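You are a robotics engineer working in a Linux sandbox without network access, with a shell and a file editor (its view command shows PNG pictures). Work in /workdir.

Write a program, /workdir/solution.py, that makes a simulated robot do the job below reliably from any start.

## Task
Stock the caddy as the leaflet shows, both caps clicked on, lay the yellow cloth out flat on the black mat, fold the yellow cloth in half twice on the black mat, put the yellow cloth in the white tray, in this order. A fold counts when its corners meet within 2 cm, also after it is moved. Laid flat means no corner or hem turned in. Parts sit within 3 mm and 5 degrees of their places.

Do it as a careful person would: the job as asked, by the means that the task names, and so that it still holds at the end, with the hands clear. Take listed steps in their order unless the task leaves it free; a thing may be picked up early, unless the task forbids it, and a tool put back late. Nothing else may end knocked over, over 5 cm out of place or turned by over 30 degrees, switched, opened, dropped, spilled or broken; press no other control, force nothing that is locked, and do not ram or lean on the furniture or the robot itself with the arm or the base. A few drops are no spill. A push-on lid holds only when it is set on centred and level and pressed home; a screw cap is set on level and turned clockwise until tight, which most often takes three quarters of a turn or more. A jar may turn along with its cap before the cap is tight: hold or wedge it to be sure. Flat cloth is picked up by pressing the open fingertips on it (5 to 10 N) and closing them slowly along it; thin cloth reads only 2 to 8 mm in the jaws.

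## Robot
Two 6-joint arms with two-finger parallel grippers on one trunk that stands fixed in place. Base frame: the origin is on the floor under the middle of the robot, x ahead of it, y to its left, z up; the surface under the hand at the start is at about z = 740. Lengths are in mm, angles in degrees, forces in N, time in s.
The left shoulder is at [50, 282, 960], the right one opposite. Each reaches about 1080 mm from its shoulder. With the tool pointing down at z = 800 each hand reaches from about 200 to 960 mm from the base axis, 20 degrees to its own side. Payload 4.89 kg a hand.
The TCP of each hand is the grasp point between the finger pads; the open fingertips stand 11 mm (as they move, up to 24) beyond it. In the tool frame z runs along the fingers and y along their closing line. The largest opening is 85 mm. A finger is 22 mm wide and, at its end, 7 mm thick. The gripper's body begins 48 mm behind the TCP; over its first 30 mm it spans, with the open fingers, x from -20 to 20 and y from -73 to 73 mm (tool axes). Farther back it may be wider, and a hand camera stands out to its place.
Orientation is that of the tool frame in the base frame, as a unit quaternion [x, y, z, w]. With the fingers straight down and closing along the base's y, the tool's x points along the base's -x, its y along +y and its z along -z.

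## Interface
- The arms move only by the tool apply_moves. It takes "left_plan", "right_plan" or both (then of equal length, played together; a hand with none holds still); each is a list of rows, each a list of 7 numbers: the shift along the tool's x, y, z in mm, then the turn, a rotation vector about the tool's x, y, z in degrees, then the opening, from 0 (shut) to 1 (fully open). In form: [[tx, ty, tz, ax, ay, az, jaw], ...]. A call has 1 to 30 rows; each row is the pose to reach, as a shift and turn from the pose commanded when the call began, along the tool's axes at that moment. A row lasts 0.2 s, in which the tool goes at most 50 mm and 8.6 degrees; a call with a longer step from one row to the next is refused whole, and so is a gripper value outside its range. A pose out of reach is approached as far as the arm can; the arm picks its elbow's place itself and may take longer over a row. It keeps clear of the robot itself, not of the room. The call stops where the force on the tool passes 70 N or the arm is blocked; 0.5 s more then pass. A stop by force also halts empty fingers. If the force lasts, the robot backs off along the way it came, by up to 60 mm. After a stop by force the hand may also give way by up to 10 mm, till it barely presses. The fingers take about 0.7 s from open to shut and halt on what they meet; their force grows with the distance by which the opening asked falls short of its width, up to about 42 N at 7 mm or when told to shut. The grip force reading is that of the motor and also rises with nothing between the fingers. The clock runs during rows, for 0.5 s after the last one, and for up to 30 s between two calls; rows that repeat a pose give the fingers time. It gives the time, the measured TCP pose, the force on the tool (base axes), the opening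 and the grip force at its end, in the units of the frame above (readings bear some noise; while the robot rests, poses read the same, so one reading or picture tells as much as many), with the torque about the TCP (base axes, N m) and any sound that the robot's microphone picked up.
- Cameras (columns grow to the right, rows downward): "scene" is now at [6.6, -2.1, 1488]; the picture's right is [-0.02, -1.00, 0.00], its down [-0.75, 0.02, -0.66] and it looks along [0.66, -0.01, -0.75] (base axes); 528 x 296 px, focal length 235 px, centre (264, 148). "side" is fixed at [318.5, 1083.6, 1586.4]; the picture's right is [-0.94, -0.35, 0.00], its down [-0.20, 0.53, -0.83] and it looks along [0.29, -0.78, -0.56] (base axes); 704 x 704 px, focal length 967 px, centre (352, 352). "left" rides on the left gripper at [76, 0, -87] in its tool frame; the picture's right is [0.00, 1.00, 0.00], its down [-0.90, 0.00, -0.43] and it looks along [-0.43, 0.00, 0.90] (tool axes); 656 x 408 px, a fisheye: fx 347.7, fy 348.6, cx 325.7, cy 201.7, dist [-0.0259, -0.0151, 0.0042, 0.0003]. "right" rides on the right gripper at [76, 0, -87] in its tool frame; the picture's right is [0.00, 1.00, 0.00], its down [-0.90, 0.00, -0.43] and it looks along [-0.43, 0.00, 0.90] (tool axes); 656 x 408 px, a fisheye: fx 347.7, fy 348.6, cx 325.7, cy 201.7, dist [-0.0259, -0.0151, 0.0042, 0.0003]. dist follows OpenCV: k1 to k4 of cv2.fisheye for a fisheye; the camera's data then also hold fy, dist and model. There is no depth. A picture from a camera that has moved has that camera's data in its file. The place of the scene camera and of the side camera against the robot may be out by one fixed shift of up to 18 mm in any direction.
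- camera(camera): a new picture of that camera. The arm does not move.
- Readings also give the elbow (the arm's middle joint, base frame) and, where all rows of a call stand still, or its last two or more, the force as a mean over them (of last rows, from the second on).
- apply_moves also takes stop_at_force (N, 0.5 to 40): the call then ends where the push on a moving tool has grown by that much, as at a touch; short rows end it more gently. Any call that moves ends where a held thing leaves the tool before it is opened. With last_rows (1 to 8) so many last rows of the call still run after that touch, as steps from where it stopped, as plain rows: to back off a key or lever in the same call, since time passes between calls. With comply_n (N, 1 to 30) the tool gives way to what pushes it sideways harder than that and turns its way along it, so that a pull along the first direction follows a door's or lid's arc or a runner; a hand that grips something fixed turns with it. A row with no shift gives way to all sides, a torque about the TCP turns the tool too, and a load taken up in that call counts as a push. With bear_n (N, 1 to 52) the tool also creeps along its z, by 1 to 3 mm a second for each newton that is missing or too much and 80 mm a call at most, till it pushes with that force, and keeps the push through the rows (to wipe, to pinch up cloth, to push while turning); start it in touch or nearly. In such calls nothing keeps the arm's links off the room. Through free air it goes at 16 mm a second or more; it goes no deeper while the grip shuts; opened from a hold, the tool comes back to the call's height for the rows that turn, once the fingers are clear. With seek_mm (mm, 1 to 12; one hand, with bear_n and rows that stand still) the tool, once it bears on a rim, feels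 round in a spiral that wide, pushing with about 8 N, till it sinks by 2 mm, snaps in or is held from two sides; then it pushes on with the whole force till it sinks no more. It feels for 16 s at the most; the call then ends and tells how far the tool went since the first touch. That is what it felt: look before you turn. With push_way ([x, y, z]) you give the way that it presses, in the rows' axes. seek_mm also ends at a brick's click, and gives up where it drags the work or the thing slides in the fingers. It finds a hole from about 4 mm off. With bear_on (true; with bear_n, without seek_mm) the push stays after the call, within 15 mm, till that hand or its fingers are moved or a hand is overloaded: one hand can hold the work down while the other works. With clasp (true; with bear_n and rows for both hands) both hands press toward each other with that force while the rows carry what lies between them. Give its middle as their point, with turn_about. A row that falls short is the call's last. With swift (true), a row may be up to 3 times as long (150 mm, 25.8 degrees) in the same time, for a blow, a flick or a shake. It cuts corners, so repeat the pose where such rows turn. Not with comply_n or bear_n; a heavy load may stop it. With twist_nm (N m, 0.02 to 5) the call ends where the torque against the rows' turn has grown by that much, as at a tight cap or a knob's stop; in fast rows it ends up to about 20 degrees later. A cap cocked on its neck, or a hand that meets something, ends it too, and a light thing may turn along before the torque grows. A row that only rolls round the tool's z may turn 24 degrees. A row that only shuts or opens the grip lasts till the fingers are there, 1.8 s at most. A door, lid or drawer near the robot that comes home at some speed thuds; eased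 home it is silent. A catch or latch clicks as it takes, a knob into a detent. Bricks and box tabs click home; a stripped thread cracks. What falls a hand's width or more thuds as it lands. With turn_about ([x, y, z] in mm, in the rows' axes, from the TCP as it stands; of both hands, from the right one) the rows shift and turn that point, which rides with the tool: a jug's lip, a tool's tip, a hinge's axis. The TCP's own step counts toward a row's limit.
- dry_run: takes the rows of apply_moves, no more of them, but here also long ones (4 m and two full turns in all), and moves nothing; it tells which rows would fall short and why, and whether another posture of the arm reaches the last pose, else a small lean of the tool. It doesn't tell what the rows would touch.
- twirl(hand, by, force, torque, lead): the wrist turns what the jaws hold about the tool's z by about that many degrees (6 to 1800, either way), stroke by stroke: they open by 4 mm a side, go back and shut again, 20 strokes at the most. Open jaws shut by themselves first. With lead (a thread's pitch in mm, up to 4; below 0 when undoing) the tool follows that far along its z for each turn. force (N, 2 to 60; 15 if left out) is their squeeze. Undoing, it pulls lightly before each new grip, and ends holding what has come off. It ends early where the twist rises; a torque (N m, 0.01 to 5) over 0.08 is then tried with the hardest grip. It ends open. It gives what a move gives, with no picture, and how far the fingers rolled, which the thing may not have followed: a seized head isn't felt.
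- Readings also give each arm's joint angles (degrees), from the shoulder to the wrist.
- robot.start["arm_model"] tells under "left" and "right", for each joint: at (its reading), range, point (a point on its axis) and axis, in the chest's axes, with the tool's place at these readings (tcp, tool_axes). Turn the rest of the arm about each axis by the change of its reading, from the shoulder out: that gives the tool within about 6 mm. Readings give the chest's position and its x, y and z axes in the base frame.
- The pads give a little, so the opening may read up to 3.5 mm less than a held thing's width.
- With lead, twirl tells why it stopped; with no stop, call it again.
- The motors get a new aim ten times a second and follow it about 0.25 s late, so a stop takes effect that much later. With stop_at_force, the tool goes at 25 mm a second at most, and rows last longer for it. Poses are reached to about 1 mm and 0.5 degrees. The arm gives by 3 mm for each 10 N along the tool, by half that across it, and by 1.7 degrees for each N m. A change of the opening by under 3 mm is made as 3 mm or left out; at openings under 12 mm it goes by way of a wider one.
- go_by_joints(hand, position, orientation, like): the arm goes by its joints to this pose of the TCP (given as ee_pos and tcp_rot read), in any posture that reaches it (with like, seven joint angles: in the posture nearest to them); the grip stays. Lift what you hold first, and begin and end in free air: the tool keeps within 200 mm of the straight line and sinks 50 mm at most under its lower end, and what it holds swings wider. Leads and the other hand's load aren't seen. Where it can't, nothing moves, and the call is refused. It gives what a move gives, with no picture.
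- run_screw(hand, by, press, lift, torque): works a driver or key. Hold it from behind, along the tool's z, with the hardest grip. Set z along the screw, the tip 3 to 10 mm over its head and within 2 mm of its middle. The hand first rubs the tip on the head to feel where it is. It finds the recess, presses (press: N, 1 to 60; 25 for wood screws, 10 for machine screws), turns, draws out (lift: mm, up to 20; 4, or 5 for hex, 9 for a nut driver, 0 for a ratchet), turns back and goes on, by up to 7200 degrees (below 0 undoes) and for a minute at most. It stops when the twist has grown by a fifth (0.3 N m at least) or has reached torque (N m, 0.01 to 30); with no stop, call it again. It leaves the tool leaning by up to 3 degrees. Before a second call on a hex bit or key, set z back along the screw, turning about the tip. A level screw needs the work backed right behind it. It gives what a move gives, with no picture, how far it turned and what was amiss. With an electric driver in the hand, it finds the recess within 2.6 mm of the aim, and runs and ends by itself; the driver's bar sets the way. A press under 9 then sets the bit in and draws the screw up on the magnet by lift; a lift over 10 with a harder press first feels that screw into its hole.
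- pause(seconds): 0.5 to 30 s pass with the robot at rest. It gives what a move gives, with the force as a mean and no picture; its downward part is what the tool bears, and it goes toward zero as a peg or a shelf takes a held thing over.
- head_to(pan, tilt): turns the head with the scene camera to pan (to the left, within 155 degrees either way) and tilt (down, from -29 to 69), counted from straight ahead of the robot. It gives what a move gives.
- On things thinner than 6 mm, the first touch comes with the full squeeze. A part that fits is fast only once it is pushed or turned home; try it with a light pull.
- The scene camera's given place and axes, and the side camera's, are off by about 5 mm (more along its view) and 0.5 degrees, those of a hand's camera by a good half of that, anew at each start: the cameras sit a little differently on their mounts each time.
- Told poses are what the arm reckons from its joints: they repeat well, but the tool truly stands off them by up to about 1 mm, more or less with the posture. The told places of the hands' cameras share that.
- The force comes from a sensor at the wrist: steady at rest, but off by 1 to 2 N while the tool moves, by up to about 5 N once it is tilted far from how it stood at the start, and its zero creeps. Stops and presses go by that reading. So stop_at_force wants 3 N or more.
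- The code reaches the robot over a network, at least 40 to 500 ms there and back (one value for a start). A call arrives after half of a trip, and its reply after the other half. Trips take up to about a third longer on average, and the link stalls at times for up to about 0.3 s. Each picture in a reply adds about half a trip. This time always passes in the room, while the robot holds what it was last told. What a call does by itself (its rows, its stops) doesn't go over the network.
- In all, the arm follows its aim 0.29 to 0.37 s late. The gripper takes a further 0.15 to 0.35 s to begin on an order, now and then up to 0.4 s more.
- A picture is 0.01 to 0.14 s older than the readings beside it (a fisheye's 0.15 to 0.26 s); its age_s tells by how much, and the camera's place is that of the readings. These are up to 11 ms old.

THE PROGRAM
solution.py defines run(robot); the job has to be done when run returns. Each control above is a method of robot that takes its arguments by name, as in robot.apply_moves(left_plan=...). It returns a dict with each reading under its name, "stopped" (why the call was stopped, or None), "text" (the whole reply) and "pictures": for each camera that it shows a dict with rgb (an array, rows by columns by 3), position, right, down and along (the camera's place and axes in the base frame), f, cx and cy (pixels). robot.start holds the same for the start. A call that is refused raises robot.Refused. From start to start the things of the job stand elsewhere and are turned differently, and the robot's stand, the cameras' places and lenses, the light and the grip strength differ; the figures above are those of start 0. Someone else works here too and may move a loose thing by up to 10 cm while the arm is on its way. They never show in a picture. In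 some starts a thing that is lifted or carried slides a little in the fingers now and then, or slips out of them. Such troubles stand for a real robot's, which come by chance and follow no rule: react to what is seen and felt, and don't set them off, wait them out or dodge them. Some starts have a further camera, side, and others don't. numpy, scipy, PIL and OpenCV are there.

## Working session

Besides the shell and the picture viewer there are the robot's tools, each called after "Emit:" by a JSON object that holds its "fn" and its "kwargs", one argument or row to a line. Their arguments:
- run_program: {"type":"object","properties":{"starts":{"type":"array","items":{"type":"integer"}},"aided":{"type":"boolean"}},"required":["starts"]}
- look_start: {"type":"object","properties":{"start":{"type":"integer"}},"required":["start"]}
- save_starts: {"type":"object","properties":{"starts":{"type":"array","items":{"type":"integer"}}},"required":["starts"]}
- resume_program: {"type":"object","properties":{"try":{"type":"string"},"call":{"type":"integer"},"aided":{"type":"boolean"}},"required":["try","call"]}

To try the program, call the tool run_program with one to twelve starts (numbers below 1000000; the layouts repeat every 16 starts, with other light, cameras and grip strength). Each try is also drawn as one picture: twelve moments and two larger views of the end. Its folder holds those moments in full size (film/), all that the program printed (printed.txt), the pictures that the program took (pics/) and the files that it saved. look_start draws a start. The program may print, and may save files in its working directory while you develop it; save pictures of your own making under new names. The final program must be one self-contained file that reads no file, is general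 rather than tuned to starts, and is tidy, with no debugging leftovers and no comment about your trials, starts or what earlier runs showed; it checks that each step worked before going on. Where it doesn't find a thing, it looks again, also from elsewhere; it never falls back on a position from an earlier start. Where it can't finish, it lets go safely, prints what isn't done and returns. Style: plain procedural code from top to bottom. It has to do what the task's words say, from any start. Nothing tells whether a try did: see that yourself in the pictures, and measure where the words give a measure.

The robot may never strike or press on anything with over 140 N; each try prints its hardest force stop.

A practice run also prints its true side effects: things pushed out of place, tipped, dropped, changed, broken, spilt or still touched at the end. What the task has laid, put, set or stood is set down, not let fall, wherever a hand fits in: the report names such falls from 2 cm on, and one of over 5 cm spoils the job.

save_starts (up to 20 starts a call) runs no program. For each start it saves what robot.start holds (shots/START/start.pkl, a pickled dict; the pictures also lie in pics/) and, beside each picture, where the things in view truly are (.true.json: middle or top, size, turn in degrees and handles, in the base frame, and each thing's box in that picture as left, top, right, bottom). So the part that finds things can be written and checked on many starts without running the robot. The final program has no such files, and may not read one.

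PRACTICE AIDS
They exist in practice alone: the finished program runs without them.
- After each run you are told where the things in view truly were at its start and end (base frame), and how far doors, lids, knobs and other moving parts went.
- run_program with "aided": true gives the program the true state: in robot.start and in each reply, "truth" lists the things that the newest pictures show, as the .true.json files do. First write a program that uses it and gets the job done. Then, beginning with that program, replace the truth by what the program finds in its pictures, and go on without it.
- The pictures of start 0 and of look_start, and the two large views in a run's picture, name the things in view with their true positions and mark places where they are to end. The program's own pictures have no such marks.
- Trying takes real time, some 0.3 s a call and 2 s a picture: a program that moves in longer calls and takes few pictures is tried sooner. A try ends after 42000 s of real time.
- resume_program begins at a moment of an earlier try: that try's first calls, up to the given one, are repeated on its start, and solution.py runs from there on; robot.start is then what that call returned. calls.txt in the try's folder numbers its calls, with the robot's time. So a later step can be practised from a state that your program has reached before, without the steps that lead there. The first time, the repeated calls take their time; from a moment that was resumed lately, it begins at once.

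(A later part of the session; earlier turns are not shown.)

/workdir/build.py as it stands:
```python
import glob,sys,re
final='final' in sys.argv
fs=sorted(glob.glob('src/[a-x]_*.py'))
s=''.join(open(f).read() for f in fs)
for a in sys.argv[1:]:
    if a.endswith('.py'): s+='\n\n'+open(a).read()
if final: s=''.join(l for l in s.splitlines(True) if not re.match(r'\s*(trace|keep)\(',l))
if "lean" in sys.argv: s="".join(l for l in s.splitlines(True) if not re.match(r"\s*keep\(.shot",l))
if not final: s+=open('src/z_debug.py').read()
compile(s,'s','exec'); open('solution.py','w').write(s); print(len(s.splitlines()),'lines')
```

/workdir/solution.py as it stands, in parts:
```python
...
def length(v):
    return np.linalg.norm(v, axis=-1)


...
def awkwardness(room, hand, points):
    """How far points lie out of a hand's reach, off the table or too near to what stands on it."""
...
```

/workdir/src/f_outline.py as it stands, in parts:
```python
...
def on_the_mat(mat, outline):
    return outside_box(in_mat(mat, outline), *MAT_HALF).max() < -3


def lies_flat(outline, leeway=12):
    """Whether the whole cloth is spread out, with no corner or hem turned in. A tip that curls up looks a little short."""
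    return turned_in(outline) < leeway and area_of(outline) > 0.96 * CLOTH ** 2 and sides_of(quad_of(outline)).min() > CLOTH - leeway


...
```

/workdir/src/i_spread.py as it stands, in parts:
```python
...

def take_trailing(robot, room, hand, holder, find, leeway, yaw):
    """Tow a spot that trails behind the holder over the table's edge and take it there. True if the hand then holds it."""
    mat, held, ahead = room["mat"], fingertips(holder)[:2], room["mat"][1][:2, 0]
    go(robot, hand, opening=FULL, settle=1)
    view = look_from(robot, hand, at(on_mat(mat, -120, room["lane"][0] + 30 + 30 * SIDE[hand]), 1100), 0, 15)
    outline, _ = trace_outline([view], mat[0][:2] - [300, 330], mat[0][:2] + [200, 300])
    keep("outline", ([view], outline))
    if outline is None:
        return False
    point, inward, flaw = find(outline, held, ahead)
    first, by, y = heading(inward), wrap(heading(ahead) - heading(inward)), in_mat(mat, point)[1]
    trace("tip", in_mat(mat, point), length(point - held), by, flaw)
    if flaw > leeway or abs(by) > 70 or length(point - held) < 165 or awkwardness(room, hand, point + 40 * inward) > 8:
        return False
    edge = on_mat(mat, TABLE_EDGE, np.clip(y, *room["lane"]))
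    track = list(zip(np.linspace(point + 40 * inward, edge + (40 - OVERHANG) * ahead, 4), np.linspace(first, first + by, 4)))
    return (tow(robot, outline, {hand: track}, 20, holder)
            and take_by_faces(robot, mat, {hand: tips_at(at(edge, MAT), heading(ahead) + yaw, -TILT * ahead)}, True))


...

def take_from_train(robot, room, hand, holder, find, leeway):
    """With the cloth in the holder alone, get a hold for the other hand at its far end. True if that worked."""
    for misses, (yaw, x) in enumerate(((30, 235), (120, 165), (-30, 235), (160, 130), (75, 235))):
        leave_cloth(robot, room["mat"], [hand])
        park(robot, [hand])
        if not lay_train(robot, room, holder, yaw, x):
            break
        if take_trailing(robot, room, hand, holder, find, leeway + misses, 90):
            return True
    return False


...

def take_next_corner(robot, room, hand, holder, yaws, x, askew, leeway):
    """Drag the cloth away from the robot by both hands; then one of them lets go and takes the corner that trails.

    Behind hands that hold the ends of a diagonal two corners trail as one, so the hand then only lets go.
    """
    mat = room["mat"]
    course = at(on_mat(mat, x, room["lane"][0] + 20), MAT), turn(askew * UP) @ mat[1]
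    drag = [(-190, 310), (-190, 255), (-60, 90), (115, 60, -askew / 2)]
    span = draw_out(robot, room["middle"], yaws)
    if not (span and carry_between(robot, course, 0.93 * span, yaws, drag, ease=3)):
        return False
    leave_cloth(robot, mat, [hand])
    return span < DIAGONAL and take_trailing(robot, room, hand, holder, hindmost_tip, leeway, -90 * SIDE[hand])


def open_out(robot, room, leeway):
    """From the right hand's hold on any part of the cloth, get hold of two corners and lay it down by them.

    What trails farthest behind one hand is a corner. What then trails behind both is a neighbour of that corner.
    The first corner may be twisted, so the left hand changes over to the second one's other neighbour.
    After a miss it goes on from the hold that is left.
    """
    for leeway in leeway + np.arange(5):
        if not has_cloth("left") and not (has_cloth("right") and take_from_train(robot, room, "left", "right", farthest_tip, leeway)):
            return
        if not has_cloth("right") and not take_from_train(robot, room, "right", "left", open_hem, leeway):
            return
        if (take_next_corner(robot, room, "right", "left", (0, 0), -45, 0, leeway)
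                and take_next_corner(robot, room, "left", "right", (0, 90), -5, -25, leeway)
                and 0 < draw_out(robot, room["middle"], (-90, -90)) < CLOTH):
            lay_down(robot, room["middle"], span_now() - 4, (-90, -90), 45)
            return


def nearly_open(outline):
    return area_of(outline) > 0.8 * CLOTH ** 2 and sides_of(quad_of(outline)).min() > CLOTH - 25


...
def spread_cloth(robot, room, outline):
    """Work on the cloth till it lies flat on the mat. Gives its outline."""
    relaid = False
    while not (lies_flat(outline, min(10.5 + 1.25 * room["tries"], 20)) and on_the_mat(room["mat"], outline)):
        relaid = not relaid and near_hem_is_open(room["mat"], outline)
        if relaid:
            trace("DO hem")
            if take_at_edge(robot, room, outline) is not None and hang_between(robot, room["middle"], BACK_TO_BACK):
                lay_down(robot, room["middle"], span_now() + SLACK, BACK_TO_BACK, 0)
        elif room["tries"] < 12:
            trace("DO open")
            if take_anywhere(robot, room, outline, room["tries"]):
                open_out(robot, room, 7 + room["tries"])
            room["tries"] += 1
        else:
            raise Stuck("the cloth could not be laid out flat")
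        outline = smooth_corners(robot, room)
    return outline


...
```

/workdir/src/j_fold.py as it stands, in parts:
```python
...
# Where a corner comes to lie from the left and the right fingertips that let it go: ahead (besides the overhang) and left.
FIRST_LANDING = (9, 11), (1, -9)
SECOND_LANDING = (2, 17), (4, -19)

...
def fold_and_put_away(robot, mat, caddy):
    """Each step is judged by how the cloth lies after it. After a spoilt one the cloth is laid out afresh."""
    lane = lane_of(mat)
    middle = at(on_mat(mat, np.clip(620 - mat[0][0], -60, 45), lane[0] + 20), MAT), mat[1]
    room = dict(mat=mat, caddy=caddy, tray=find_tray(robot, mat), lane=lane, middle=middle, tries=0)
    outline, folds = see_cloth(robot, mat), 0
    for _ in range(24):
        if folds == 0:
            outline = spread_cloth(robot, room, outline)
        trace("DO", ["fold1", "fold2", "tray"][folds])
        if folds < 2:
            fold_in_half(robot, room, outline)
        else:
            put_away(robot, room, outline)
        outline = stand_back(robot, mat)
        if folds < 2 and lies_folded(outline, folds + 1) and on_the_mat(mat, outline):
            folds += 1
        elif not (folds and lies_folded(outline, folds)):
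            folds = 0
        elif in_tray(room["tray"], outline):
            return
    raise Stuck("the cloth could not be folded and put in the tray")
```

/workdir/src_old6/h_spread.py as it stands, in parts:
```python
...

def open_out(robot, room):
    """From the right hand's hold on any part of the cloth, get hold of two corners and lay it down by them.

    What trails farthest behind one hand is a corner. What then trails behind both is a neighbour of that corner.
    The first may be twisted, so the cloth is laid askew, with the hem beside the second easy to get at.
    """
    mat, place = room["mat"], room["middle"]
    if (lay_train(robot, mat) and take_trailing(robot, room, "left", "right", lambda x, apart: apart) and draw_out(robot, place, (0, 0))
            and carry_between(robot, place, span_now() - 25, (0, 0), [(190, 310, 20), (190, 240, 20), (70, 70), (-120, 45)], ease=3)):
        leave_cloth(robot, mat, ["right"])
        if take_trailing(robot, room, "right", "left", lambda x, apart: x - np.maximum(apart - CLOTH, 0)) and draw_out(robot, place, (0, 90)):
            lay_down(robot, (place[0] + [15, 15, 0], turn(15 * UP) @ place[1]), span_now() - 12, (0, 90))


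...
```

```bash
cd /workdir && cp -r src src_old12 && python3 - <<'EOF'
def edit(p, *pairs):
    s=open(p).read()
    for a,b in pairs:
        assert s.count(a)==1,(a,s.count(a)); s=s.replace(a,b)
    open(p,'w').write(s)
edit('src/i_spread.py',
 ('def take_trailing(robot, room, hand, holder, find, leeway, yaw):\n    """Tow a spot that trails behind the holder over the table\'s edge and take it there. True if the hand then holds it."""',
  'def take_trailing(robot, room, hand, holder, find, yaw):\n    """Tow a spot that trails behind the holder over the table\'s edge and take it there. True if the hand then holds it.\n\n    A grip on a spot that lies doubled would crease it, so one that looks flawed is taken only when no better one turns up.\n    """'),
 ('''    if flaw > leeway or abs(by) > 70 or length(point - held) < 165 or awkwardness(room, hand, point + 40 * inward) > 8:
        return False
''','''    if abs(by) > 70 or length(point - held) < 165 or awkwardness(room, hand, point + 40 * inward) > 8:
        return False
    if flaw > room["leeway"]:
        room["leeway"] += 0.35
        return False
'''),
 ('def take_from_train(robot, room, hand, holder, find, leeway):','def take_from_train(robot, room, hand, holder, find):'),
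 ('for misses, (yaw, x) in enumerate(((30, 235), (120, 165), (-30, 235), (160, 130), (75, 235))):','for yaw, x in ((30, 235), (120, 165), (-30, 235), (160, 130), (75, 235)):'),
 ('find, leeway + misses, 90)','find, 90)'),
 ('yaws, x, askew, leeway):','yaws, x, askew):'),
 ('hindmost_tip, leeway, -90','hindmost_tip, -90'),
 ('def open_out(robot, room, leeway):','def open_out(robot, room):'),
 ('for leeway in leeway + np.arange(5):','for _ in range(6):'),
 ('farthest_tip, leeway)','farthest_tip)'),
 ('open_hem, leeway)','open_hem)'),
 ('-45, 0, leeway)','-45, 0)'),
 ('-5, -25, leeway)','-5, -25)'),
 ('''    relaid = False
    while not (lies_flat(outline, min(10.5 + 1.25 * room["tries"], 20)) and on_the_mat(room["mat"], outline)):
''','''    relaid, leeway = False, 11.75
    while not (lies_flat(outline, leeway) and on_the_mat(room["mat"], outline)):
        leeway = min(leeway + 1.25 * nearly_open(outline), 20)
'''),
 ('open_out(robot, room, 7 + room["tries"])','open_out(robot, room)'))
edit('src/f_outline.py',('def lies_flat(outline, leeway=12):','def lies_flat(outline, leeway):'))
edit('src/j_fold.py',('middle=middle, tries=0)','middle=middle, tries=0, leeway=6.0)'),
 ('FIRST_LANDING = (9, 11), (1, -9)','FIRST_LANDING = (6, 14), (1, -6)'),('SECOND_LANDING = (2, 17), (4, -19)','SECOND_LANDING = (1, 17), (3, -19)'))
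EOF
python3 build.py final && python3 -m pyflakes solution.py; grep -n "leeway" solution.py; cp solution.py solution_157.py
```

```text
1761 lines
1051:def lies_flat(outline, leeway):
1053:    return turned_in(outline) < leeway and area_of(outline) > 0.96 * CLOTH ** 2 and sides_of(quad_of(outline)).min() > CLOTH - leeway
1450:    if flaw > room["leeway"]:
1451:        room["leeway"] += 0.35
1597:    relaid, leeway = False, 11.75
1598:    while not (lies_flat(outline, leeway) and on_the_mat(room["mat"], outline)):
1599:        leeway = min(leeway + 1.25 * nearly_open(outline), 20)
1709:    room = dict(mat=mat, caddy=caddy, tray=find_tray(robot, mat), lane=lane, middle=middle, tries=0, leeway=6.0)
python3.13: No module named pyflakes
```

Emit:
{"fn": "run_program", "kwargs": {
  "starts": [1024,1025,1026,1027,1028,1029,1030,1031,1032,1033,1034,1035]
}}

```text
start 1024: the program ran to its end; ended at 907 s after 427 calls; force stops 0; side effects: none; picture: runs/157_start1024/film.png
truly, at the start (base frame, mm): cleaning caddy middle [786.0, 333.0, 756.0], turned 168.0 degrees; screen spray middle [548.0, 345.0, 792.0], turned -125.0 degrees; dusting brush middle [615.0, 269.0, 787.0], turned -102.0 degrees; swab tube middle [493.0, 355.0, 773.0], turned 165.0 degrees; spray cap middle [620.0, 320.0, 754.0], turned 44.0 degrees; swab tube top middle [571.0, 399.0, 750.0], turned -161.0 degrees; yellow cloth middle [924.0, -416.0, 759.0], its own corners [[915.0, -433.0, 741.0], [1016.0, -378.0, 741.0], [949.0, -463.0, 773.0], [812.0, -466.0, 741.0]], 23% lying open; black mat top [683.0, -21.0, 742.0], turned -91.0 degrees; white tray top [604.0, -384.0, 744.0], turned -91.0 degrees; white tray middle [604.0, -384.0, 752.0], turned -91.0 degrees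; bit packet middle [669.0, -566.0, 748.0], turned -5.0 degrees; pick tin middle [764.0, -568.0, 748.0], turned -91.0 degrees; battery packet middle [549.0, -563.0, 748.0], turned 2.0 degrees; teal kit box inner wall middle [641.0, -689.0, 741.0], turned to -0.0 degrees (shut 90.0, open 0.0); teal kit box wall top middle [640.0, -718.0, 741.0], turned to -0.0 degrees (shut 90.0, open 0.0); teal kit box front wall middle [640.0, -747.0, 741.0], turned to -0.0 degrees (shut 90.0, open 0.0)
truly, at the end (base frame, mm): cleaning caddy middle [786.0, 333.0, 756.0], turned 168.0 degrees; screen spray middle [832.0, 323.0, 797.0], turned -126.0 degrees; dusting brush middle [785.0, 332.0, 793.0], turned -39.0 degrees; swab tube middle [741.0, 342.0, 779.0], turned 165.0 degrees; spray cap middle [832.0, 323.0, 840.0], turned 44.0 degrees; swab tube top middle [741.0, 342.0, 813.0], turned -161.0 degrees; yellow cloth middle [611.0, -390.0, 748.0], its own corners [[543.0, -321.0, 745.0], [542.0, -321.0, 747.0], [543.0, -313.0, 748.0], [542.0, -320.0, 750.0]], 26% lying open; black mat top [683.0, -21.0, 742.0], turned -91.0 degrees; white tray top [604.0, -384.0, 744.0], turned -91.0 degrees; battery packet middle [549.0, -563.0, 748.0], turned 2.0 degrees; white tray middle [604.0, -384.0, 752.0], turned -91.0 degrees; bit packet middle [669.0, -566.0, 748.0], turned -5.0 degrees; teal kit box right front ear middle [512.0, -745.0, 741.0], turned to -0.0 degrees (shut 90.0, open 0.0); teal kit box inner wall middle [641.0, -689.0, 741.0], turned to -0.0 degrees (shut 90.0, open 0.0); teal kit box wall top middle [640.0, -718.0, 741.0], turned to -0.0 degrees (shut 90.0, open 0.0); pick tin middle [764.0, -568.0, 748.0], turned -91.0 degrees
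truly, parts that move: teal kit box inner wall turns from 90 (shut) to 0 (open) degrees: -0 at the start, -0 to -0 on the way, -0 at the end; teal kit box wall top turns from 90 (shut) to 0 (open) degrees: -0 at the start, -0 to -0 on the way, -0 at the end; teal kit box front wall turns from 90 (shut) to 0 (open) degrees: -0 at the start, -0 to -0 on the way, -0 at the end; teal kit box right front ear turns from 90 (shut) to 0 (open) degrees: -0 at the start, -0 to -0 on the way, -0 at the end; teal kit box left front ear turns from 90 (shut) to 0 (open) degrees: -0 at the start, -0 to -0 on the way, -0 at the end
Done.

start 1025: the program ran to its end; ended at 770 s after 327 calls; force stops 0; side effects: none; picture: runs/157_start1025/film.png
truly, at the start (base frame, mm): cleaning caddy middle [785.0, 301.0, 756.0], turned 97.0 degrees; screen spray middle [609.0, 378.0, 792.0], turned -163.0 degrees; dusting brush middle [498.0, 273.0, 787.0], turned -13.0 degrees; swab tube middle [697.0, 299.0, 773.0], turned -139.0 degrees; spray cap middle [516.0, 366.0, 754.0], turned -176.0 degrees; swab tube top middle [608.0, 277.0, 750.0], turned -98.0 degrees; yellow cloth middle [972.0, -387.0, 757.0], its own corners [[955.0, -403.0, 741.0], [1066.0, -358.0, 741.0], [1033.0, -310.0, 741.0], [826.0, -426.0, 741.0]], 32% lying open; black mat top [704.0, -37.0, 742.0], turned -88.0 degrees; white tray top [649.0, -404.0, 744.0], turned -88.0 degrees; white tray middle [649.0, -404.0, 752.0], turned -88.0 degrees
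truly, at the end (base frame, mm): cleaning caddy middle [785.0, 301.0, 756.0], turned 97.0 degrees; screen spray middle [791.0, 256.0, 797.0], turned -163.0 degrees; dusting brush middle [784.0, 304.0, 793.0], turned -14.0 degrees; swab tube middle [779.0, 348.0, 779.0], turned -139.0 degrees; spray cap middle [791.0, 256.0, 840.0], turned -176.0 degrees; swab tube top middle [779.0, 348.0, 813.0], turned -98.0 degrees; yellow cloth middle [656.0, -415.0, 748.0], its own corners [[585.0, -350.0, 747.0], [585.0, -347.0, 745.0], [585.0, -346.0, 754.0], [590.0, -337.0, 749.0]], 26% lying open; black mat top [704.0, -37.0, 742.0], turned -88.0 degrees; white tray top [649.0, -404.0, 744.0], turned -88.0 degrees; white tray middle [649.0, -404.0, 752.0], turned -88.0 degrees; battery packet middle [606.0, -586.0, 748.0], turned 5.0 degrees; bit packet middle [726.0, -581.0, 748.0], turned -2.0 degrees; teal kit box right front ear middle [581.0, -770.0, 741.0], turned to -0.0 degrees (shut 90.0, open 0.0)
truly, parts that move: teal kit box right front ear turns from 90 (shut) to 0 (open) degrees: -0 at the start, -0 to -0 on the way, -0 at the end; teal kit box inner wall turns from 90 (shut) to 0 (open) degrees: -0 at the start, -0 to -0 on the way, -0 at the end; teal kit box wall top turns from 90 (shut) to 0 (open) degrees: -0 at the start, -0 to -0 on the way, -0 at the end; teal kit box left front ear turns from 90 (shut) to 0 (open) degrees: -0 at the start, -0 to -0 on the way, -0 at the end; teal kit box front wall turns from 90 (shut) to 0 (open) degrees: -0 at the start, -0 to -0 on the way, -0 at the end
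Done.

start 1026: the program ran to its end; ended at 912 s after 380 calls; force stops 0; side effects: none; picture: runs/157_start1026/film.png
truly, at the start (base frame, mm): cleaning caddy middle [677.0, 258.0, 758.0], turned 86.0 degrees; screen spray middle [513.0, 321.0, 792.0], turned 173.0 degrees; dusting brush middle [488.0, 430.0, 787.0], turned -172.0 degrees; swab tube middle [534.0, 393.0, 773.0], turned 75.0 degrees; spray cap middle [438.0, 427.0, 754.0], turned 144.0 degrees; swab tube top middle [859.0, 337.0, 750.0], turned -33.0 degrees; yellow cloth middle [823.0, -295.0, 760.0], its own corners [[805.0, -305.0, 741.0], [910.0, -273.0, 742.0], [814.0, -351.0, 761.0], [718.0, -346.0, 741.0]], 20% lying open; black mat top [618.0, -2.0, 742.0], turned -94.0 degrees; white tray top [523.0, -361.0, 744.0], turned -94.0 degrees; white tray middle [523.0, -361.0, 752.0], turned -94.0 degrees; leaflet middle [969.0, 24.0, 873.0], turned -94.0 degrees; bit packet middle [581.0, -545.0, 748.0], turned -8.0 degrees; battery packet middle [461.0, -537.0, 748.0], turned -1.0 degrees; pick tin middle [676.0, -552.0, 748.0], turned -94.0 degrees
truly, at the end (base frame, mm): cleaning caddy middle [677.0, 258.0, 758.0], turned 86.0 degrees; screen spray middle [674.0, 212.0, 800.0], turned 175.0 degrees; dusting brush middle [678.0, 260.0, 794.0], turned 117.0 degrees; swab tube middle [681.0, 304.0, 780.0], turned 73.0 degrees; spray cap middle [675.0, 213.0, 843.0], turned 150.0 degrees; swab tube top middle [681.0, 305.0, 813.0], turned -32.0 degrees; yellow cloth middle [530.0, -367.0, 749.0], its own corners [[468.0, -291.0, 745.0], [471.0, -290.0, 746.0], [467.0, -287.0, 748.0], [465.0, -293.0, 748.0]], 26% lying open; black mat top [618.0,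 -2.0, 742.0], turned -94.0 degrees; white tray top [523.0, -361.0, 744.0], turned -94.0 degrees; battery packet middle [461.0, -537.0, 748.0], turned -1.0 degrees; white tray middle [523.0, -361.0, 752.0], turned -94.0 degrees; bit packet middle [581.0, -545.0, 748.0], turned -8.0 degrees; teal kit box inner wall middle [547.0, -667.0, 741.0], turned to -0.0 degrees (shut 90.0, open 0.0); pick tin middle [676.0, -552.0, 748.0], turned -94.0 degrees; teal kit box right front ear middle [416.0, -717.0, 741.0], turned to -0.0 degrees (shut 90.0, open 0.0); teal kit box wall top middle [545.0, -696.0, 741.0], turned to -0.0 degrees (shut 90.0, open 0.0)
truly, parts that move: teal kit box inner wall turns from 90 (shut) to 0 (open) degrees: -0 at the start, -0 to -0 on the way, -0 at the end; teal kit box right front ear turns from 90 (shut) to 0 (open) degrees: -0 at the start, -0 to -0 on the way, -0 at the end; teal kit box wall top turns from 90 (shut) to 0 (open) degrees: -0 at the start, -0 to -0 on the way, -0 at the end; teal kit box left front ear turns from 90 (shut) to 0 (open) degrees: -0 at the start, -0 to -0 on the way, -0 at the end; teal kit box front wall turns from 90 (shut) to 0 (open) degrees: -0 at the start, -0 to -0 on the way, -0 at the end
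Done.

start 1027: the program ran to its end; ended at 989 s after 453 calls; force stops 0; side effects: none; picture: runs/157_start1027/film.png
truly, at the start (base frame, mm): cleaning caddy middle [652.0, 300.0, 757.0], turned -166.0 degrees; screen spray middle [610.0, 388.0, 792.0], turned 44.0 degrees; dusting brush middle [839.0, 375.0, 787.0], turned -45.0 degrees; swab tube middle [518.0, 348.0, 773.0], turned -36.0 degrees; spray cap middle [454.0, 295.0, 754.0], turned -43.0 degrees; swab tube top middle [647.0, 449.0, 750.0], turned 175.0 degrees; yellow cloth middle [899.0, -352.0, 759.0], its own corners [[884.0, -367.0, 741.0], [1001.0, -331.0, 742.0], [897.0, -388.0, 775.0], [792.0, -400.0, 741.0]], 21% lying open; black mat top [683.0, 35.0, 742.0], turned -83.0 degrees; white tray top [658.0, -336.0, 744.0], turned -83.0 degrees; white tray middle [658.0, -336.0, 752.0], turned -83.0 degrees; battery packet middle [630.0, -520.0, 748.0], turned 10.0 degrees; bit packet middle [749.0, -506.0, 748.0], turned 3.0 degrees; pick tin middle [843.0, -494.0, 748.0], turned -83.0 degrees; teal kit box inner wall middle [739.0, -632.0, 741.0], turned to -0.0 degrees (shut 90.0, open 0.0); teal kit box wall top middle [743.0, -660.0, 741.0], turned to -0.0 degrees (shut 90.0, open 0.0); teal kit box front wall middle [746.0, -690.0, 741.0], turned to -0.0 degrees (shut 90.0, open 0.0)
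truly, at the end (base frame, mm): cleaning caddy middle [652.0, 300.0, 757.0], turned -166.0 degrees; screen spray middle [698.0, 314.0, 799.0], turned 44.0 degrees; dusting brush middle [651.0, 301.0, 794.0], turned -45.0 degrees; swab tube middle [607.0, 289.0, 781.0], turned -36.0 degrees; spray cap middle [698.0, 316.0, 841.0], turned -43.0 degrees; swab tube top middle [607.0, 290.0, 814.0], turned 174.0 degrees; yellow cloth middle [665.0, -339.0, 749.0], its own corners [[590.0, -275.0, 752.0], [592.0, -271.0, 751.0], [592.0, -272.0, 749.0], [590.0, -274.0, 745.0]], 26% lying open; black mat top [683.0, 35.0, 742.0], turned -83.0 degrees; white tray top [658.0, -336.0, 744.0], turned -83.0 degrees; battery packet middle [630.0, -520.0, 748.0], turned 10.0 degrees; white tray middle [658.0, -336.0, 752.0], turned -83.0 degrees; bit packet middle [749.0, -506.0, 748.0], turned 3.0 degrees; teal kit box right front ear middle [620.0, -705.0, 741.0], turned to -0.0 degrees (shut 90.0, open 0.0); teal kit box inner wall middle [739.0, -632.0, 741.0], turned to -0.0 degrees (shut 90.0, open 0.0)
truly, parts that move: teal kit box inner wall turns from 90 (shut) to 0 (open) degrees: -0 at the start, -0 to -0 on the way, -0 at the end; teal kit box wall top turns from 90 (shut) to 0 (open) degrees: -0 at the start, -0 to -0 on the way, -0 at the end; teal kit box front wall turns from 90 (shut) to 0 (open) degrees: -0 at the start, -0 to -0 on the way, -0 at the end; teal kit box right front ear turns from 90 (shut) to 0 (open) degrees: -0 at the start, -0 to -0 on the way, -0 at the end; teal kit box left front ear turns from 90 (shut) to 0 (open) degrees: -0 at the start, -0 to -0 on the way, -0 at the end
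Done.

start 1028: the program ran to its end; ended at 702 s after 350 calls; force stops 0; side effects: none; picture: runs/157_start1028/film.png
truly, at the start (base frame, mm): cleaning caddy middle [604.0, 376.0, 756.0], turned -113.0 degrees; screen spray middle [434.0, 412.0, 792.0], turned 98.0 degrees; dusting brush middle [440.0, 340.0, 787.0], turned 55.0 degrees; swab tube middle [496.0, 359.0, 773.0], turned -36.0 degrees; spray cap middle [350.0, 437.0, 754.0], turned -151.0 degrees; swab tube top middle [504.0, 408.0, 750.0], turned -60.0 degrees; yellow cloth middle [838.0, -318.0, 760.0], its own corners [[835.0, -335.0, 741.0], [942.0, -280.0, 742.0], [858.0, -372.0, 768.0], [723.0, -353.0, 741.0]], 22% lying open; black mat top [584.0, 41.0, 742.0], turned -86.0 degrees; white tray top [540.0, -328.0, 744.0], turned -86.0 degrees; white tray middle [540.0, -328.0, 752.0], turned -86.0 degrees; pick tin middle [717.0, -496.0, 748.0], turned -86.0 degrees; bit packet middle [622.0, -503.0, 748.0], turned 0.0 degrees; battery packet middle [503.0, -511.0, 748.0], turned 7.0 degrees; teal kit box inner wall middle [606.0, -628.0, 741.0], turned to -0.0 degrees (shut 90.0, open 0.0); teal kit box wall top middle [608.0, -657.0, 741.0], turned to -0.0 degrees (shut 90.0, open 0.0)
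truly, at the end (base frame, mm): cleaning caddy middle [605.0, 376.0, 756.0], turned -113.0 degrees; screen spray middle [624.0, 420.0, 797.0], turned 96.0 degrees; dusting brush middle [604.0, 373.0, 793.0], turned 70.0 degrees; swab tube middle [587.0, 333.0, 779.0], turned -38.0 degrees; spray cap middle [624.0, 420.0, 840.0], turned -158.0 degrees; swab tube top middle [587.0, 333.0, 813.0], turned -68.0 degrees; yellow cloth middle [547.0, -336.0, 748.0], its own corners [[475.0, -270.0, 747.0], [474.0, -270.0, 745.0], [475.0, -270.0, 757.0], [476.0, -265.0, 755.0]], 26% lying open; black mat top [584.0, 41.0, 742.0], turned -86.0 degrees; white tray top [540.0, -328.0, 744.0], turned -86.0 degrees; battery packet middle [503.0, -511.0, 748.0], turned 7.0 degrees; white tray middle [540.0, -328.0, 752.0], turned -86.0 degrees; bit packet middle [622.0, -503.0, 748.0], turned 0.0 degrees; teal kit box inner wall middle [606.0, -628.0, 741.0], turned to -0.0 degrees (shut 90.0, open 0.0); teal kit box right front ear middle [483.0, -696.0, 741.0], turned to -0.0 degrees (shut 90.0, open 0.0); teal kit box wall top middle [608.0, -657.0, 741.0], turned to -0.0 degrees (shut 90.0, open 0.0); pick tin middle [717.0, -496.0, 748.0], turned -86.0 degrees
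truly, parts that move: teal kit box inner wall turns from 90 (shut) to 0 (open) degrees: -0 at the start, -0 to -0 on the way, -0 at the end; teal kit box wall top turns from 90 (shut) to 0 (open) degrees: -0 at the start, -0 to -0 on the way, -0 at the end; teal kit box right front ear turns from 90 (shut) to 0 (open) degrees: -0 at the start, -0 to -0 on the way, -0 at the end; teal kit box front wall turns from 90 (shut) to 0 (open) degrees: -0 at the start, -0 to -0 on the way, -0 at the end; teal kit box left front ear turns from 90 (shut) to 0 (open) degrees: -0 at the start, -0 to -0 on the way, -0 at the end
Done.

start 1029: the program ran to its end; ended at 737 s after 353 calls; force stops 0; side effects: none; picture: runs/157_start1029/film.png
truly, at the start (base frame, mm): cleaning caddy middle [638.0, 447.0, 756.0], turned -91.0 degrees; screen spray middle [776.0, 437.0, 792.0], turned -93.0 degrees; dusting brush middle [450.0, 435.0, 787.0], turned 81.0 degrees; swab tube middle [708.0, 440.0, 773.0], turned 35.0 degrees; spray cap middle [514.0, 379.0, 754.0], turned -151.0 degrees; swab tube top middle [737.0, 530.0, 750.0], turned 170.0 degrees; yellow cloth middle [933.0, -240.0, 761.0], its own corners [[910.0, -261.0, 741.0], [1008.0, -211.0, 742.0], [933.0, -291.0, 778.0], [852.0, -307.0, 741.0]], 20% lying open; black mat top [654.0, 117.0, 742.0], turned -87.0 degrees; white tray top [607.0, -252.0, 744.0], turned -87.0 degrees; white tray middle [607.0, -252.0, 752.0], turned -87.0 degrees; bit packet middle [687.0, -427.0, 748.0], turned -1.0 degrees; battery packet middle [567.0, -434.0, 748.0], turned 6.0 degrees; pick tin middle [782.0, -421.0, 748.0], turned -87.0 degrees
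truly, at the end (base frame, mm): cleaning caddy middle [638.0, 447.0, 756.0], turned -91.0 degrees; screen spray middle [639.0, 493.0, 798.0], turned -133.0 degrees; dusting brush middle [637.0, 445.0, 793.0], turned 81.0 degrees; swab tube middle [638.0, 400.0, 779.0], turned -34.0 degrees; spray cap middle [639.0, 493.0, 840.0], turned -152.0 degrees; swab tube top middle [638.0, 400.0, 813.0], turned 101.0 degrees; yellow cloth middle [614.0, -258.0, 749.0], its own corners [[545.0, -189.0, 745.0], [545.0, -190.0, 747.0], [541.0, -189.0, 748.0], [540.0, -193.0, 750.0]], 25% lying open; black mat top [654.0, 117.0, 742.0], turned -87.0 degrees; white tray top [607.0, -252.0, 744.0], turned -87.0 degrees; battery packet middle [567.0, -434.0, 748.0], turned 6.0 degrees; teal kit box right front ear middle [546.0, -618.0, 741.0], turned to -0.0 degrees (shut 90.0, open 0.0); bit packet middle [687.0, -427.0, 748.0], turned -1.0 degrees; white tray middle [607.0, -252.0, 752.0], turned -87.0 degrees; teal kit box inner wall middle [670.0, -552.0, 741.0], turned to -0.0 degrees (shut 90.0, open 0.0); teal kit box wall top middle [672.0, -581.0, 741.0], turned to -0.0 degrees (shut 90.0, open 0.0); teal kit box front wall middle [673.0, -610.0, 741.0], turned to -0.0 degrees (shut 90.0, open 0.0)
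truly, parts that move: teal kit box right front ear turns from 90 (shut) to 0 (open) degrees: -0 at the start, -0 to -0 on the way, -0 at the end; teal kit box inner wall turns from 90 (shut) to 0 (open) degrees: -0 at the start, -0 to -0 on the way, -0 at the end; teal kit box wall top turns from 90 (shut) to 0 (open) degrees: -0 at the start, -0 to -0 on the way, -0 at the end; teal kit box front wall turns from 90 (shut) to 0 (open) degrees: -0 at the start, -0 to -0 on the way, -0 at the end; teal kit box left front ear turns from 90 (shut) to 0 (open) degrees: -0 at the start, -0 to -0 on the way, -0 at the end
Done.

start 1030: the program ran to its end; ended at 812 s after 390 calls; force stops 0; side effects: none; picture: runs/157_start1030/film.png
truly, at the start (base frame, mm): cleaning caddy middle [575.0, 273.0, 758.0], turned 92.0 degrees; screen spray middle [444.0, 349.0, 792.0], turned -5.0 degrees; dusting brush middle [384.0, 336.0, 787.0], turned -24.0 degrees; swab tube middle [483.0, 403.0, 773.0], turned 154.0 degrees; spray cap middle [559.0, 406.0, 754.0], turned 136.0 degrees; swab tube top middle [789.0, 355.0, 750.0], turned 104.0 degrees; yellow cloth middle [755.0, -411.0, 769.0], its own corners [[744.0, -405.0, 741.0], [828.0, -366.0, 744.0], [693.0, -391.0, 748.0], [647.0, -396.0, 742.0]], 20% lying open; black mat top [558.0, -3.0, 742.0], turned -97.0 degrees; white tray top [445.0, -357.0, 744.0], turned -97.0 degrees; leaflet middle [912.0, -9.0, 873.0], turned -99.0 degrees; white tray middle [445.0, -357.0, 752.0], turned -97.0 degrees; pick tin middle [587.0, -555.0, 748.0], turned -97.0 degrees; bit packet middle [493.0, -544.0, 748.0], turned -11.0 degrees
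truly, at the end (base frame, mm): cleaning caddy middle [575.0, 273.0, 758.0], turned 93.0 degrees; screen spray middle [577.0, 226.0, 800.0], turned 45.0 degrees; dusting brush middle [574.0, 275.0, 794.0], turned -24.0 degrees; swab tube middle [574.0, 320.0, 780.0], turned 155.0 degrees; spray cap middle [577.0, 227.0, 842.0], turned 136.0 degrees; swab tube top middle [574.0, 320.0, 813.0], turned 105.0 degrees; yellow cloth middle [451.0, -365.0, 748.0], its own corners [[387.0, -292.0, 749.0], [390.0, -281.0, 752.0], [388.0, -290.0, 757.0], [388.0, -294.0, 746.0]], 26% lying open; black mat top [558.0, -3.0, 742.0], turned -97.0 degrees; white tray top [445.0, -357.0, 744.0], turned -97.0 degrees; white tray middle [445.0, -357.0, 752.0], turned -97.0 degrees; battery packet middle [374.0, -529.0, 748.0], turned -4.0 degrees; bit packet middle [493.0, -544.0, 748.0], turned -11.0 degrees; pick tin middle [587.0, -555.0, 748.0], turned -97.0 degrees; teal kit box inner wall middle [453.0, -664.0, 741.0], turned to -0.0 degrees (shut 90.0, open 0.0); teal kit box wall top middle [450.0, -692.0, 741.0], turned to -0.0 degrees (shut 90.0, open 0.0); teal kit box front wall middle [447.0, -721.0, 741.0], turned to -0.0 degrees (shut 90.0, open 0.0)
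truly, parts that move: teal kit box inner wall turns from 90 (shut) to 0 (open) degrees: -0 at the start, -0 to -0 on the way, -0 at the end; teal kit box wall top turns from 90 (shut) to 0 (open) degrees: -0 at the start, -0 to -0 on the way, -0 at the end; teal kit box front wall turns from 90 (shut) to 0 (open) degrees: -0 at the start, -0 to -0 on the way, -0 at the end; teal kit box left front ear turns from 90 (shut) to 0 (open) degrees: -0 at the start, -0 to -0 on the way, -0 at the end; teal kit box right front ear turns from 90 (shut) to 0 (open) degrees: -0 at the start, -0 to -0 on the way, -0 at the end
Done.

start 1031: the program ran to its end; ended at 950 s after 435 calls; force stops 0; side effects: none; picture: runs/157_start1031/film.png
truly, at the start (base frame, mm): cleaning caddy middle [762.0, 356.0, 756.0], turned -176.0 degrees; screen spray middle [602.0, 297.0, 792.0], turned -162.0 degrees; dusting brush middle [596.0, 376.0, 787.0], turned -50.0 degrees; swab tube middle [529.0, 302.0, 773.0], turned -17.0 degrees; spray cap middle [476.0, 247.0, 754.0], turned -140.0 degrees; swab tube top middle [539.0, 361.0, 750.0], turned 76.0 degrees; yellow cloth middle [883.0, -337.0, 763.0], its own corners [[873.0, -345.0, 741.0], [982.0, -318.0, 742.0], [879.0, -392.0, 774.0], [778.0, -367.0, 741.0]], 23% lying open; black mat top [697.0, -37.0, 742.0], turned -90.0 degrees; white tray top [626.0, -402.0, 744.0], turned -90.0 degrees; white tray middle [626.0, -402.0, 752.0], turned -90.0 degrees; battery packet middle [576.0, -582.0, 748.0], turned 3.0 degrees; bit packet middle [696.0, -582.0, 748.0], turned -4.0 degrees; pick tin middle [791.0, -583.0, 748.0], turned -90.0 degrees; teal kit box inner wall middle [670.0, -706.0, 741.0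], turned to -0.0 degrees (shut 90.0, open 0.0)
truly, at the end (base frame, mm): cleaning caddy middle [762.0, 356.0, 756.0], turned -176.0 degrees; screen spray middle [809.0, 359.0, 797.0], turned -122.0 degrees; dusting brush middle [760.0, 356.0, 793.0], turned -51.0 degrees; swab tube middle [716.0, 352.0, 779.0], turned -18.0 degrees; spray cap middle [809.0, 359.0, 840.0], turned -144.0 degrees; swab tube top middle [716.0, 352.0, 813.0], turned 77.0 degrees; yellow cloth middle [629.0, -407.0, 749.0], its own corners [[564.0, -334.0, 752.0], [566.0, -329.0, 751.0], [566.0, -334.0, 748.0], [564.0, -334.0, 747.0]], 26% lying open; black mat top [697.0, -37.0, 742.0], turned -90.0 degrees; white tray top [626.0, -402.0, 744.0], turned -90.0 degrees; white tray middle [626.0, -402.0, 752.0], turned -90.0 degrees; battery packet middle [576.0, -582.0, 748.0], turned 3.0 degrees; bit packet middle [696.0, -582.0, 748.0], turned -4.0 degrees; teal kit box right front ear middle [542.0, -764.0, 741.0], turned to -0.0 degrees (shut 90.0, open 0.0); teal kit box inner wall middle [670.0, -706.0, 741.0], turned to -0.0 degrees (shut 90.0, open 0.0)
truly, parts that move: teal kit box inner wall turns from 90 (shut) to 0 (open) degrees: -0 at the start, -0 to -0 on the way, -0 at the end; teal kit box right front ear turns from 90 (shut) to 0 (open) degrees: -0 at the start, -0 to -0 on the way, -0 at the end; teal kit box wall top turns from 90 (shut) to 0 (open) degrees: -0 at the start, -0 to -0 on the way, -0 at the end; teal kit box left front ear turns from 90 (shut) to 0 (open) degrees: -0 at the start, -0 to -0 on the way, -0 at the end; teal kit box front wall turns from 90 (shut) to 0 (open) degrees: -0 at the start, -0 to -0 on the way, -0 at the end
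Done.

start 1032: the program ran to its end; ended at 877 s after 419 calls; force stops 0; side effects: none; picture: runs/157_start1032/film.png
truly, at the start (base frame, mm): cleaning caddy middle [664.0, 370.0, 758.0], turned -174.0 degrees; screen spray middle [504.0, 373.0, 792.0], turned -68.0 degrees; dusting brush middle [439.0, 490.0, 787.0], turned -144.0 degrees; swab tube middle [437.0, 438.0, 773.0], turned 3.0 degrees; spray cap middle [390.0, 396.0, 754.0], turned 176.0 degrees; swab tube top middle [689.0, 496.0, 750.0], turned -33.0 degrees; yellow cloth middle [835.0, -195.0, 763.0], its own corners [[826.0, -211.0, 741.0], [935.0, -186.0, 741.0], [865.0, -206.0, 800.0], [724.0, -208.0, 741.0]], 22% lying open; black mat top [595.0, 105.0, 742.0], turned -84.0 degrees; white tray top [563.0, -265.0, 744.0], turned -84.0 degrees; white tray middle [563.0, -265.0, 752.0], turned -84.0 degrees; leaflet middle [951.0, 165.0, 873.0], turned -83.0 degrees; bit packet middle [650.0, -437.0, 748.0], turned 2.0 degrees
truly, at the end (base frame, mm): cleaning caddy middle [665.0, 370.0, 758.0], turned -174.0 degrees; screen spray middle [712.0, 378.0, 799.0], turned -73.0 degrees; dusting brush middle [663.0, 372.0, 794.0], turned 157.0 degrees; swab tube middle [619.0, 366.0, 781.0], turned -3.0 degrees; spray cap middle [712.0, 380.0, 842.0], turned 175.0 degrees; swab tube top middle [618.0, 368.0, 814.0], turned -37.0 degrees; yellow cloth middle [571.0, -270.0, 748.0], its own corners [[495.0, -208.0, 745.0], [496.0, -208.0, 751.0], [497.0, -199.0, 754.0], [497.0, -213.0, 763.0]], 26% lying open; black mat top [595.0, 105.0, 742.0], turned -84.0 degrees; white tray top [563.0, -265.0, 744.0], turned -84.0 degrees; battery packet middle [531.0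, -449.0, 748.0], turned 9.0 degrees; bit packet middle [650.0, -437.0, 748.0], turned 2.0 degrees; teal kit box right front ear middle [517.0, -634.0, 741.0], turned to -0.0 degrees (shut 90.0, open 0.0); white tray middle [563.0, -265.0, 752.0], turned -84.0 degrees; teal kit box inner wall middle [638.0, -563.0, 741.0], turned to -0.0 degrees (shut 90.0, open 0.0); teal kit box wall top middle [641.0, -592.0, 741.0], turned to -0.0 degrees (shut 90.0, open 0.0); teal kit box front wall middle [644.0, -621.0, 741.0], turned to -0.0 degrees (shut 90.0, open 0.0)
truly, parts that move: teal kit box right front ear turns from 90 (shut) to 0 (open) degrees: -0 at the start, -0 to -0 on the way, -0 at the end; teal kit box inner wall turns from 90 (shut) to 0 (open) degrees: -0 at the start, -0 to -0 on the way, -0 at the end; teal kit box wall top turns from 90 (shut) to 0 (open) degrees: -0 at the start, -0 to -0 on the way, -0 at the end; teal kit box front wall turns from 90 (shut) to 0 (open) degrees: -0 at the start, -0 to -0 on the way, -0 at the end
Done.

start 1033: the program ran to its end; ended at 932 s after 420 calls; force stops 0; side effects: none; picture: runs/157_start1033/film.png
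truly, at the start (base frame, mm): cleaning caddy middle [606.0, 279.0, 756.0], turned -42.0 degrees; screen spray middle [373.0, 345.0, 792.0], turned 1.0 degrees; dusting brush middle [487.0, 252.0, 787.0], turned 44.0 degrees; swab tube middle [698.0, 179.0, 773.0], turned 6.0 degrees; spray cap middle [400.0, 204.0, 754.0], turned -92.0 degrees; swab tube top middle [405.0, 256.0, 750.0], turned -113.0 degrees; yellow cloth middle [755.0, -367.0, 760.0], its own corners [[737.0, -380.0, 741.0], [836.0, -323.0, 742.0], [739.0, -433.0, 755.0], [671.0, -440.0, 743.0]], 19% lying open; black mat top [556.0, -87.0, 742.0], turned -88.0 degrees; white tray top [498.0, -454.0, 744.0], turned -88.0 degrees; white tray middle [498.0, -454.0, 752.0], turned -88.0 degrees; bit packet middle [574.0, -631.0, 748.0], turned -2.0 degrees; pick tin middle [668.0, -628.0, 748.0], turned -88.0 degrees; battery packet middle [454.0, -635.0, 748.0], turned 5.0 degrees; leaflet middle [917.0, -17.0, 873.0], turned -88.0 degrees; teal kit box inner wall middle [553.0, -756.0, 741.0], turned to -0.0 degrees (shut 90.0, open 0.0)
truly, at the end (base frame, mm): cleaning caddy middle [606.0, 279.0, 756.0], turned -42.0 degrees; screen spray middle [572.0, 311.0, 797.0], turned 1.0 degrees; dusting brush middle [608.0, 277.0, 793.0], turned 49.0 degrees; swab tube middle [642.0, 247.0, 779.0], turned 5.0 degrees; spray cap middle [572.0, 311.0, 840.0], turned -60.0 degrees; swab tube top middle [642.0, 247.0, 813.0], turned -117.0 degrees; yellow cloth middle [504.0, -462.0, 748.0], its own corners [[435.0, -391.0, 750.0], [438.0, -386.0, 750.0], [435.0, -394.0, 756.0], [436.0, -392.0, 746.0]], 27% lying open; black mat top [556.0, -87.0, 742.0], turned -88.0 degrees; white tray top [495.0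, -453.0, 744.0], turned -88.0 degrees; white tray middle [495.0, -453.0, 752.0], turned -88.0 degrees; battery packet middle [454.0, -635.0, 748.0], turned 5.0 degrees; bit packet middle [574.0, -631.0, 748.0], turned -2.0 degrees; pick tin middle [668.0, -628.0, 748.0], turned -88.0 degrees; teal kit box inner wall middle [553.0, -756.0, 741.0], turned to -0.0 degrees (shut 90.0, open 0.0); teal kit box wall top middle [553.0, -785.0, 741.0], turned to -0.0 degrees (shut 90.0, open 0.0)
truly, parts that move: teal kit box inner wall turns from 90 (shut) to 0 (open) degrees: -0 at the start, -0 to -0 on the way, -0 at the end; teal kit box wall top turns from 90 (shut) to 0 (open) degrees: -0 at the start, -0 to -0 on the way, -0 at the end; teal kit box left front ear turns from 90 (shut) to 0 (open) degrees: -0 at the start, -0 to -0 on the way, -0 at the end; teal kit box front wall turns from 90 (shut) to 0 (open) degrees: -0 at the start, -0 to -0 on the way, -0 at the end; teal kit box right front ear turns from 90 (shut) to 0 (open) degrees: -0 at the start, -0 to -0 on the way, -0 at the end
Done.

start 1034: the program ran to its end; ended at 817 s after 343 calls; force stops 0; side effects: none; picture: runs/157_start1034/film.png
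truly, at the start (base frame, mm): cleaning caddy middle [627.0, 406.0, 756.0], turned -164.0 degrees; screen spray middle [761.0, 353.0, 792.0], turned 1.0 degrees; dusting brush middle [484.0, 330.0, 787.0], turned -70.0 degrees; swab tube middle [700.0, 296.0, 773.0], turned 176.0 degrees; spray cap middle [567.0, 301.0, 754.0], turned 152.0 degrees; swab tube top middle [476.0, 413.0, 750.0], turned 157.0 degrees; yellow cloth middle [932.0, -305.0, 765.0], its own corners [[919.0, -321.0, 742.0], [1030.0, -302.0, 742.0], [907.0, -366.0, 741.0], [839.0, -339.0, 741.0]], 19% lying open; black mat top [652.0, 14.0, 742.0], turned -88.0 degrees; white tray top [597.0, -354.0, 744.0], turned -88.0 degrees; white tray middle [597.0, -354.0, 752.0], turned -88.0 degrees; bit packet middle [675.0, -531.0, 748.0], turned -2.0 degrees; pick tin middle [770.0, -527.0, 748.0], turned -88.0 degrees; battery packet middle [555.0, -536.0, 748.0], turned 5.0 degrees; teal kit box inner wall middle [655.0, -656.0, 741.0], turned to -0.0 degrees (shut 90.0, open 0.0)
truly, at the end (base frame, mm): cleaning caddy middle [627.0, 406.0, 756.0], turned -164.0 degrees; screen spray middle [673.0, 418.0, 797.0], turned 3.0 degrees; dusting brush middle [625.0, 405.0, 793.0], turned -70.0 degrees; swab tube middle [582.0, 392.0, 779.0], turned 176.0 degrees; spray cap middle [673.0, 418.0, 840.0], turned 131.0 degrees; swab tube top middle [582.0, 392.0, 813.0], turned 157.0 degrees; yellow cloth middle [605.0, -361.0, 749.0], its own corners [[538.0, -291.0, 745.0], [538.0, -287.0, 749.0], [536.0, -287.0, 751.0], [532.0, -298.0, 755.0]], 26% lying open; black mat top [652.0, 14.0, 742.0], turned -88.0 degrees; white tray top [597.0, -354.0, 744.0], turned -88.0 degrees; battery packet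 middle [555.0, -536.0, 748.0], turned 5.0 degrees; white tray middle [597.0, -354.0, 752.0], turned -88.0 degrees; bit packet middle [675.0, -531.0, 748.0], turned -2.0 degrees; teal kit box right front ear middle [530.0, -719.0, 741.0], turned to -0.0 degrees (shut 90.0, open 0.0); teal kit box inner wall middle [655.0, -656.0, 741.0], turned to -0.0 degrees (shut 90.0, open 0.0); teal kit box wall top middle [656.0, -684.0, 741.0], turned to -0.0 degrees (shut 90.0, open 0.0); pick tin middle [770.0, -527.0, 748.0], turned -88.0 degrees
truly, parts that move: teal kit box inner wall turns from 90 (shut) to 0 (open) degrees: -0 at the start, -0 to -0 on the way, -0 at the end; teal kit box right front ear turns from 90 (shut) to 0 (open) degrees: -0 at the start, -0 to -0 on the way, -0 at the end; teal kit box wall top turns from 90 (shut) to 0 (open) degrees: -0 at the start, -0 to -0 on the way, -0 at the end; teal kit box left front ear turns from 90 (shut) to 0 (open) degrees: -0 at the start, -0 to -0 on the way, -0 at the end; teal kit box front wall turns from 90 (shut) to 0 (open) degrees: -0 at the start, -0 to -0 on the way, -0 at the end
Done.

start 1035: the program ran to its end; ended at 1436 s after 603 calls; force stops 0; side effects: none; picture: runs/157_start1035/film.png
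truly, at the start (base frame, mm): cleaning caddy middle [624.0, 347.0, 758.0], turned -39.0 degrees; screen spray middle [757.0, 410.0, 792.0], turned 102.0 degrees; dusting brush middle [837.0, 482.0, 787.0], turned 87.0 degrees; swab tube middle [496.0, 387.0, 773.0], turned -35.0 degrees; spray cap middle [579.0, 457.0, 754.0], turned 111.0 degrees; swab tube top middle [524.0, 451.0, 750.0], turned 31.0 degrees; yellow cloth middle [916.0, -341.0, 761.0], its own corners [[905.0, -341.0, 741.0], [1033.0, -357.0, 742.0], [865.0, -395.0, 768.0], [814.0, -316.0, 741.0]], 22% lying open; black mat top [692.0, 84.0, 742.0], turned -90.0 degrees; white tray top [624.0, -281.0, 744.0], turned -90.0 degrees; white tray middle [624.0, -281.0, 752.0], turned -90.0 degrees; bit packet middle [695.0, -461.0, 748.0], turned -4.0 degrees; battery packet middle [575.0, -462.0, 748.0], turned 3.0 degrees; pick tin middle [790.0, -460.0, 748.0], turned -90.0 degrees; teal kit box inner wall middle [671.0, -585.0, 741.0], turned to -0.0 degrees (shut 90.0, open 0.0); teal kit box wall top middle [671.0, -614.0, 741.0], turned to -0.0 degrees (shut 90.0, open 0.0)
truly, at the end (base frame, mm): cleaning caddy middle [624.0, 347.0, 758.0], turned -39.0 degrees; screen spray middle [588.0, 378.0, 798.0], turned 103.0 degrees; dusting brush middle [626.0, 347.0, 794.0], turned 87.0 degrees; swab tube middle [662.0, 318.0, 781.0], turned -36.0 degrees; spray cap middle [588.0, 379.0, 841.0], turned -58.0 degrees; swab tube top middle [662.0, 319.0, 815.0], turned -174.0 degrees; yellow cloth middle [633.0, -288.0, 750.0], its own corners [[568.0, -217.0, 745.0], [581.0, -232.0, 746.0], [565.0, -212.0, 745.0], [564.0, -217.0, 749.0]], 26% lying open; black mat top [692.0, 84.0, 742.0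], turned -90.0 degrees; white tray top [624.0, -281.0, 744.0], turned -90.0 degrees; battery packet middle [575.0, -462.0, 748.0], turned 3.0 degrees; teal kit box right front ear middle [544.0, -644.0, 741.0], turned to -0.0 degrees (shut 90.0, open 0.0); white tray middle [624.0, -281.0, 752.0], turned -90.0 degrees; bit packet middle [695.0, -461.0, 748.0], turned -4.0 degrees; teal kit box inner wall middle [671.0, -585.0, 741.0], turned to -0.0 degrees (shut 90.0, open 0.0); teal kit box wall top middle [671.0, -614.0, 741.0], turned to -0.0 degrees (shut 90.0, open 0.0); teal kit box front wall middle [672.0, -643.0, 741.0], turned to -0.0 degrees (shut 90.0, open 0.0)
truly, parts that move: teal kit box inner wall turns from 90 (shut) to 0 (open) degrees: -0 at the start, -0 to -0 on the way, -0 at the end; teal kit box wall top turns from 90 (shut) to 0 (open) degrees: -0 at the start, -0 to -0 on the way, -0 at the end; teal kit box right front ear turns from 90 (shut) to 0 (open) degrees: -0 at the start, -0 to -0 on the way, -0 at the end; teal kit box front wall turns from 90 (shut) to 0 (open) degrees: -0 at the start, -0 to -0 on the way, -0 at the end; teal kit box left front ear turns from 90 (shut) to 0 (open) degrees: -0 at the start, -0 to -0 on the way, -0 at the end
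Done.
```

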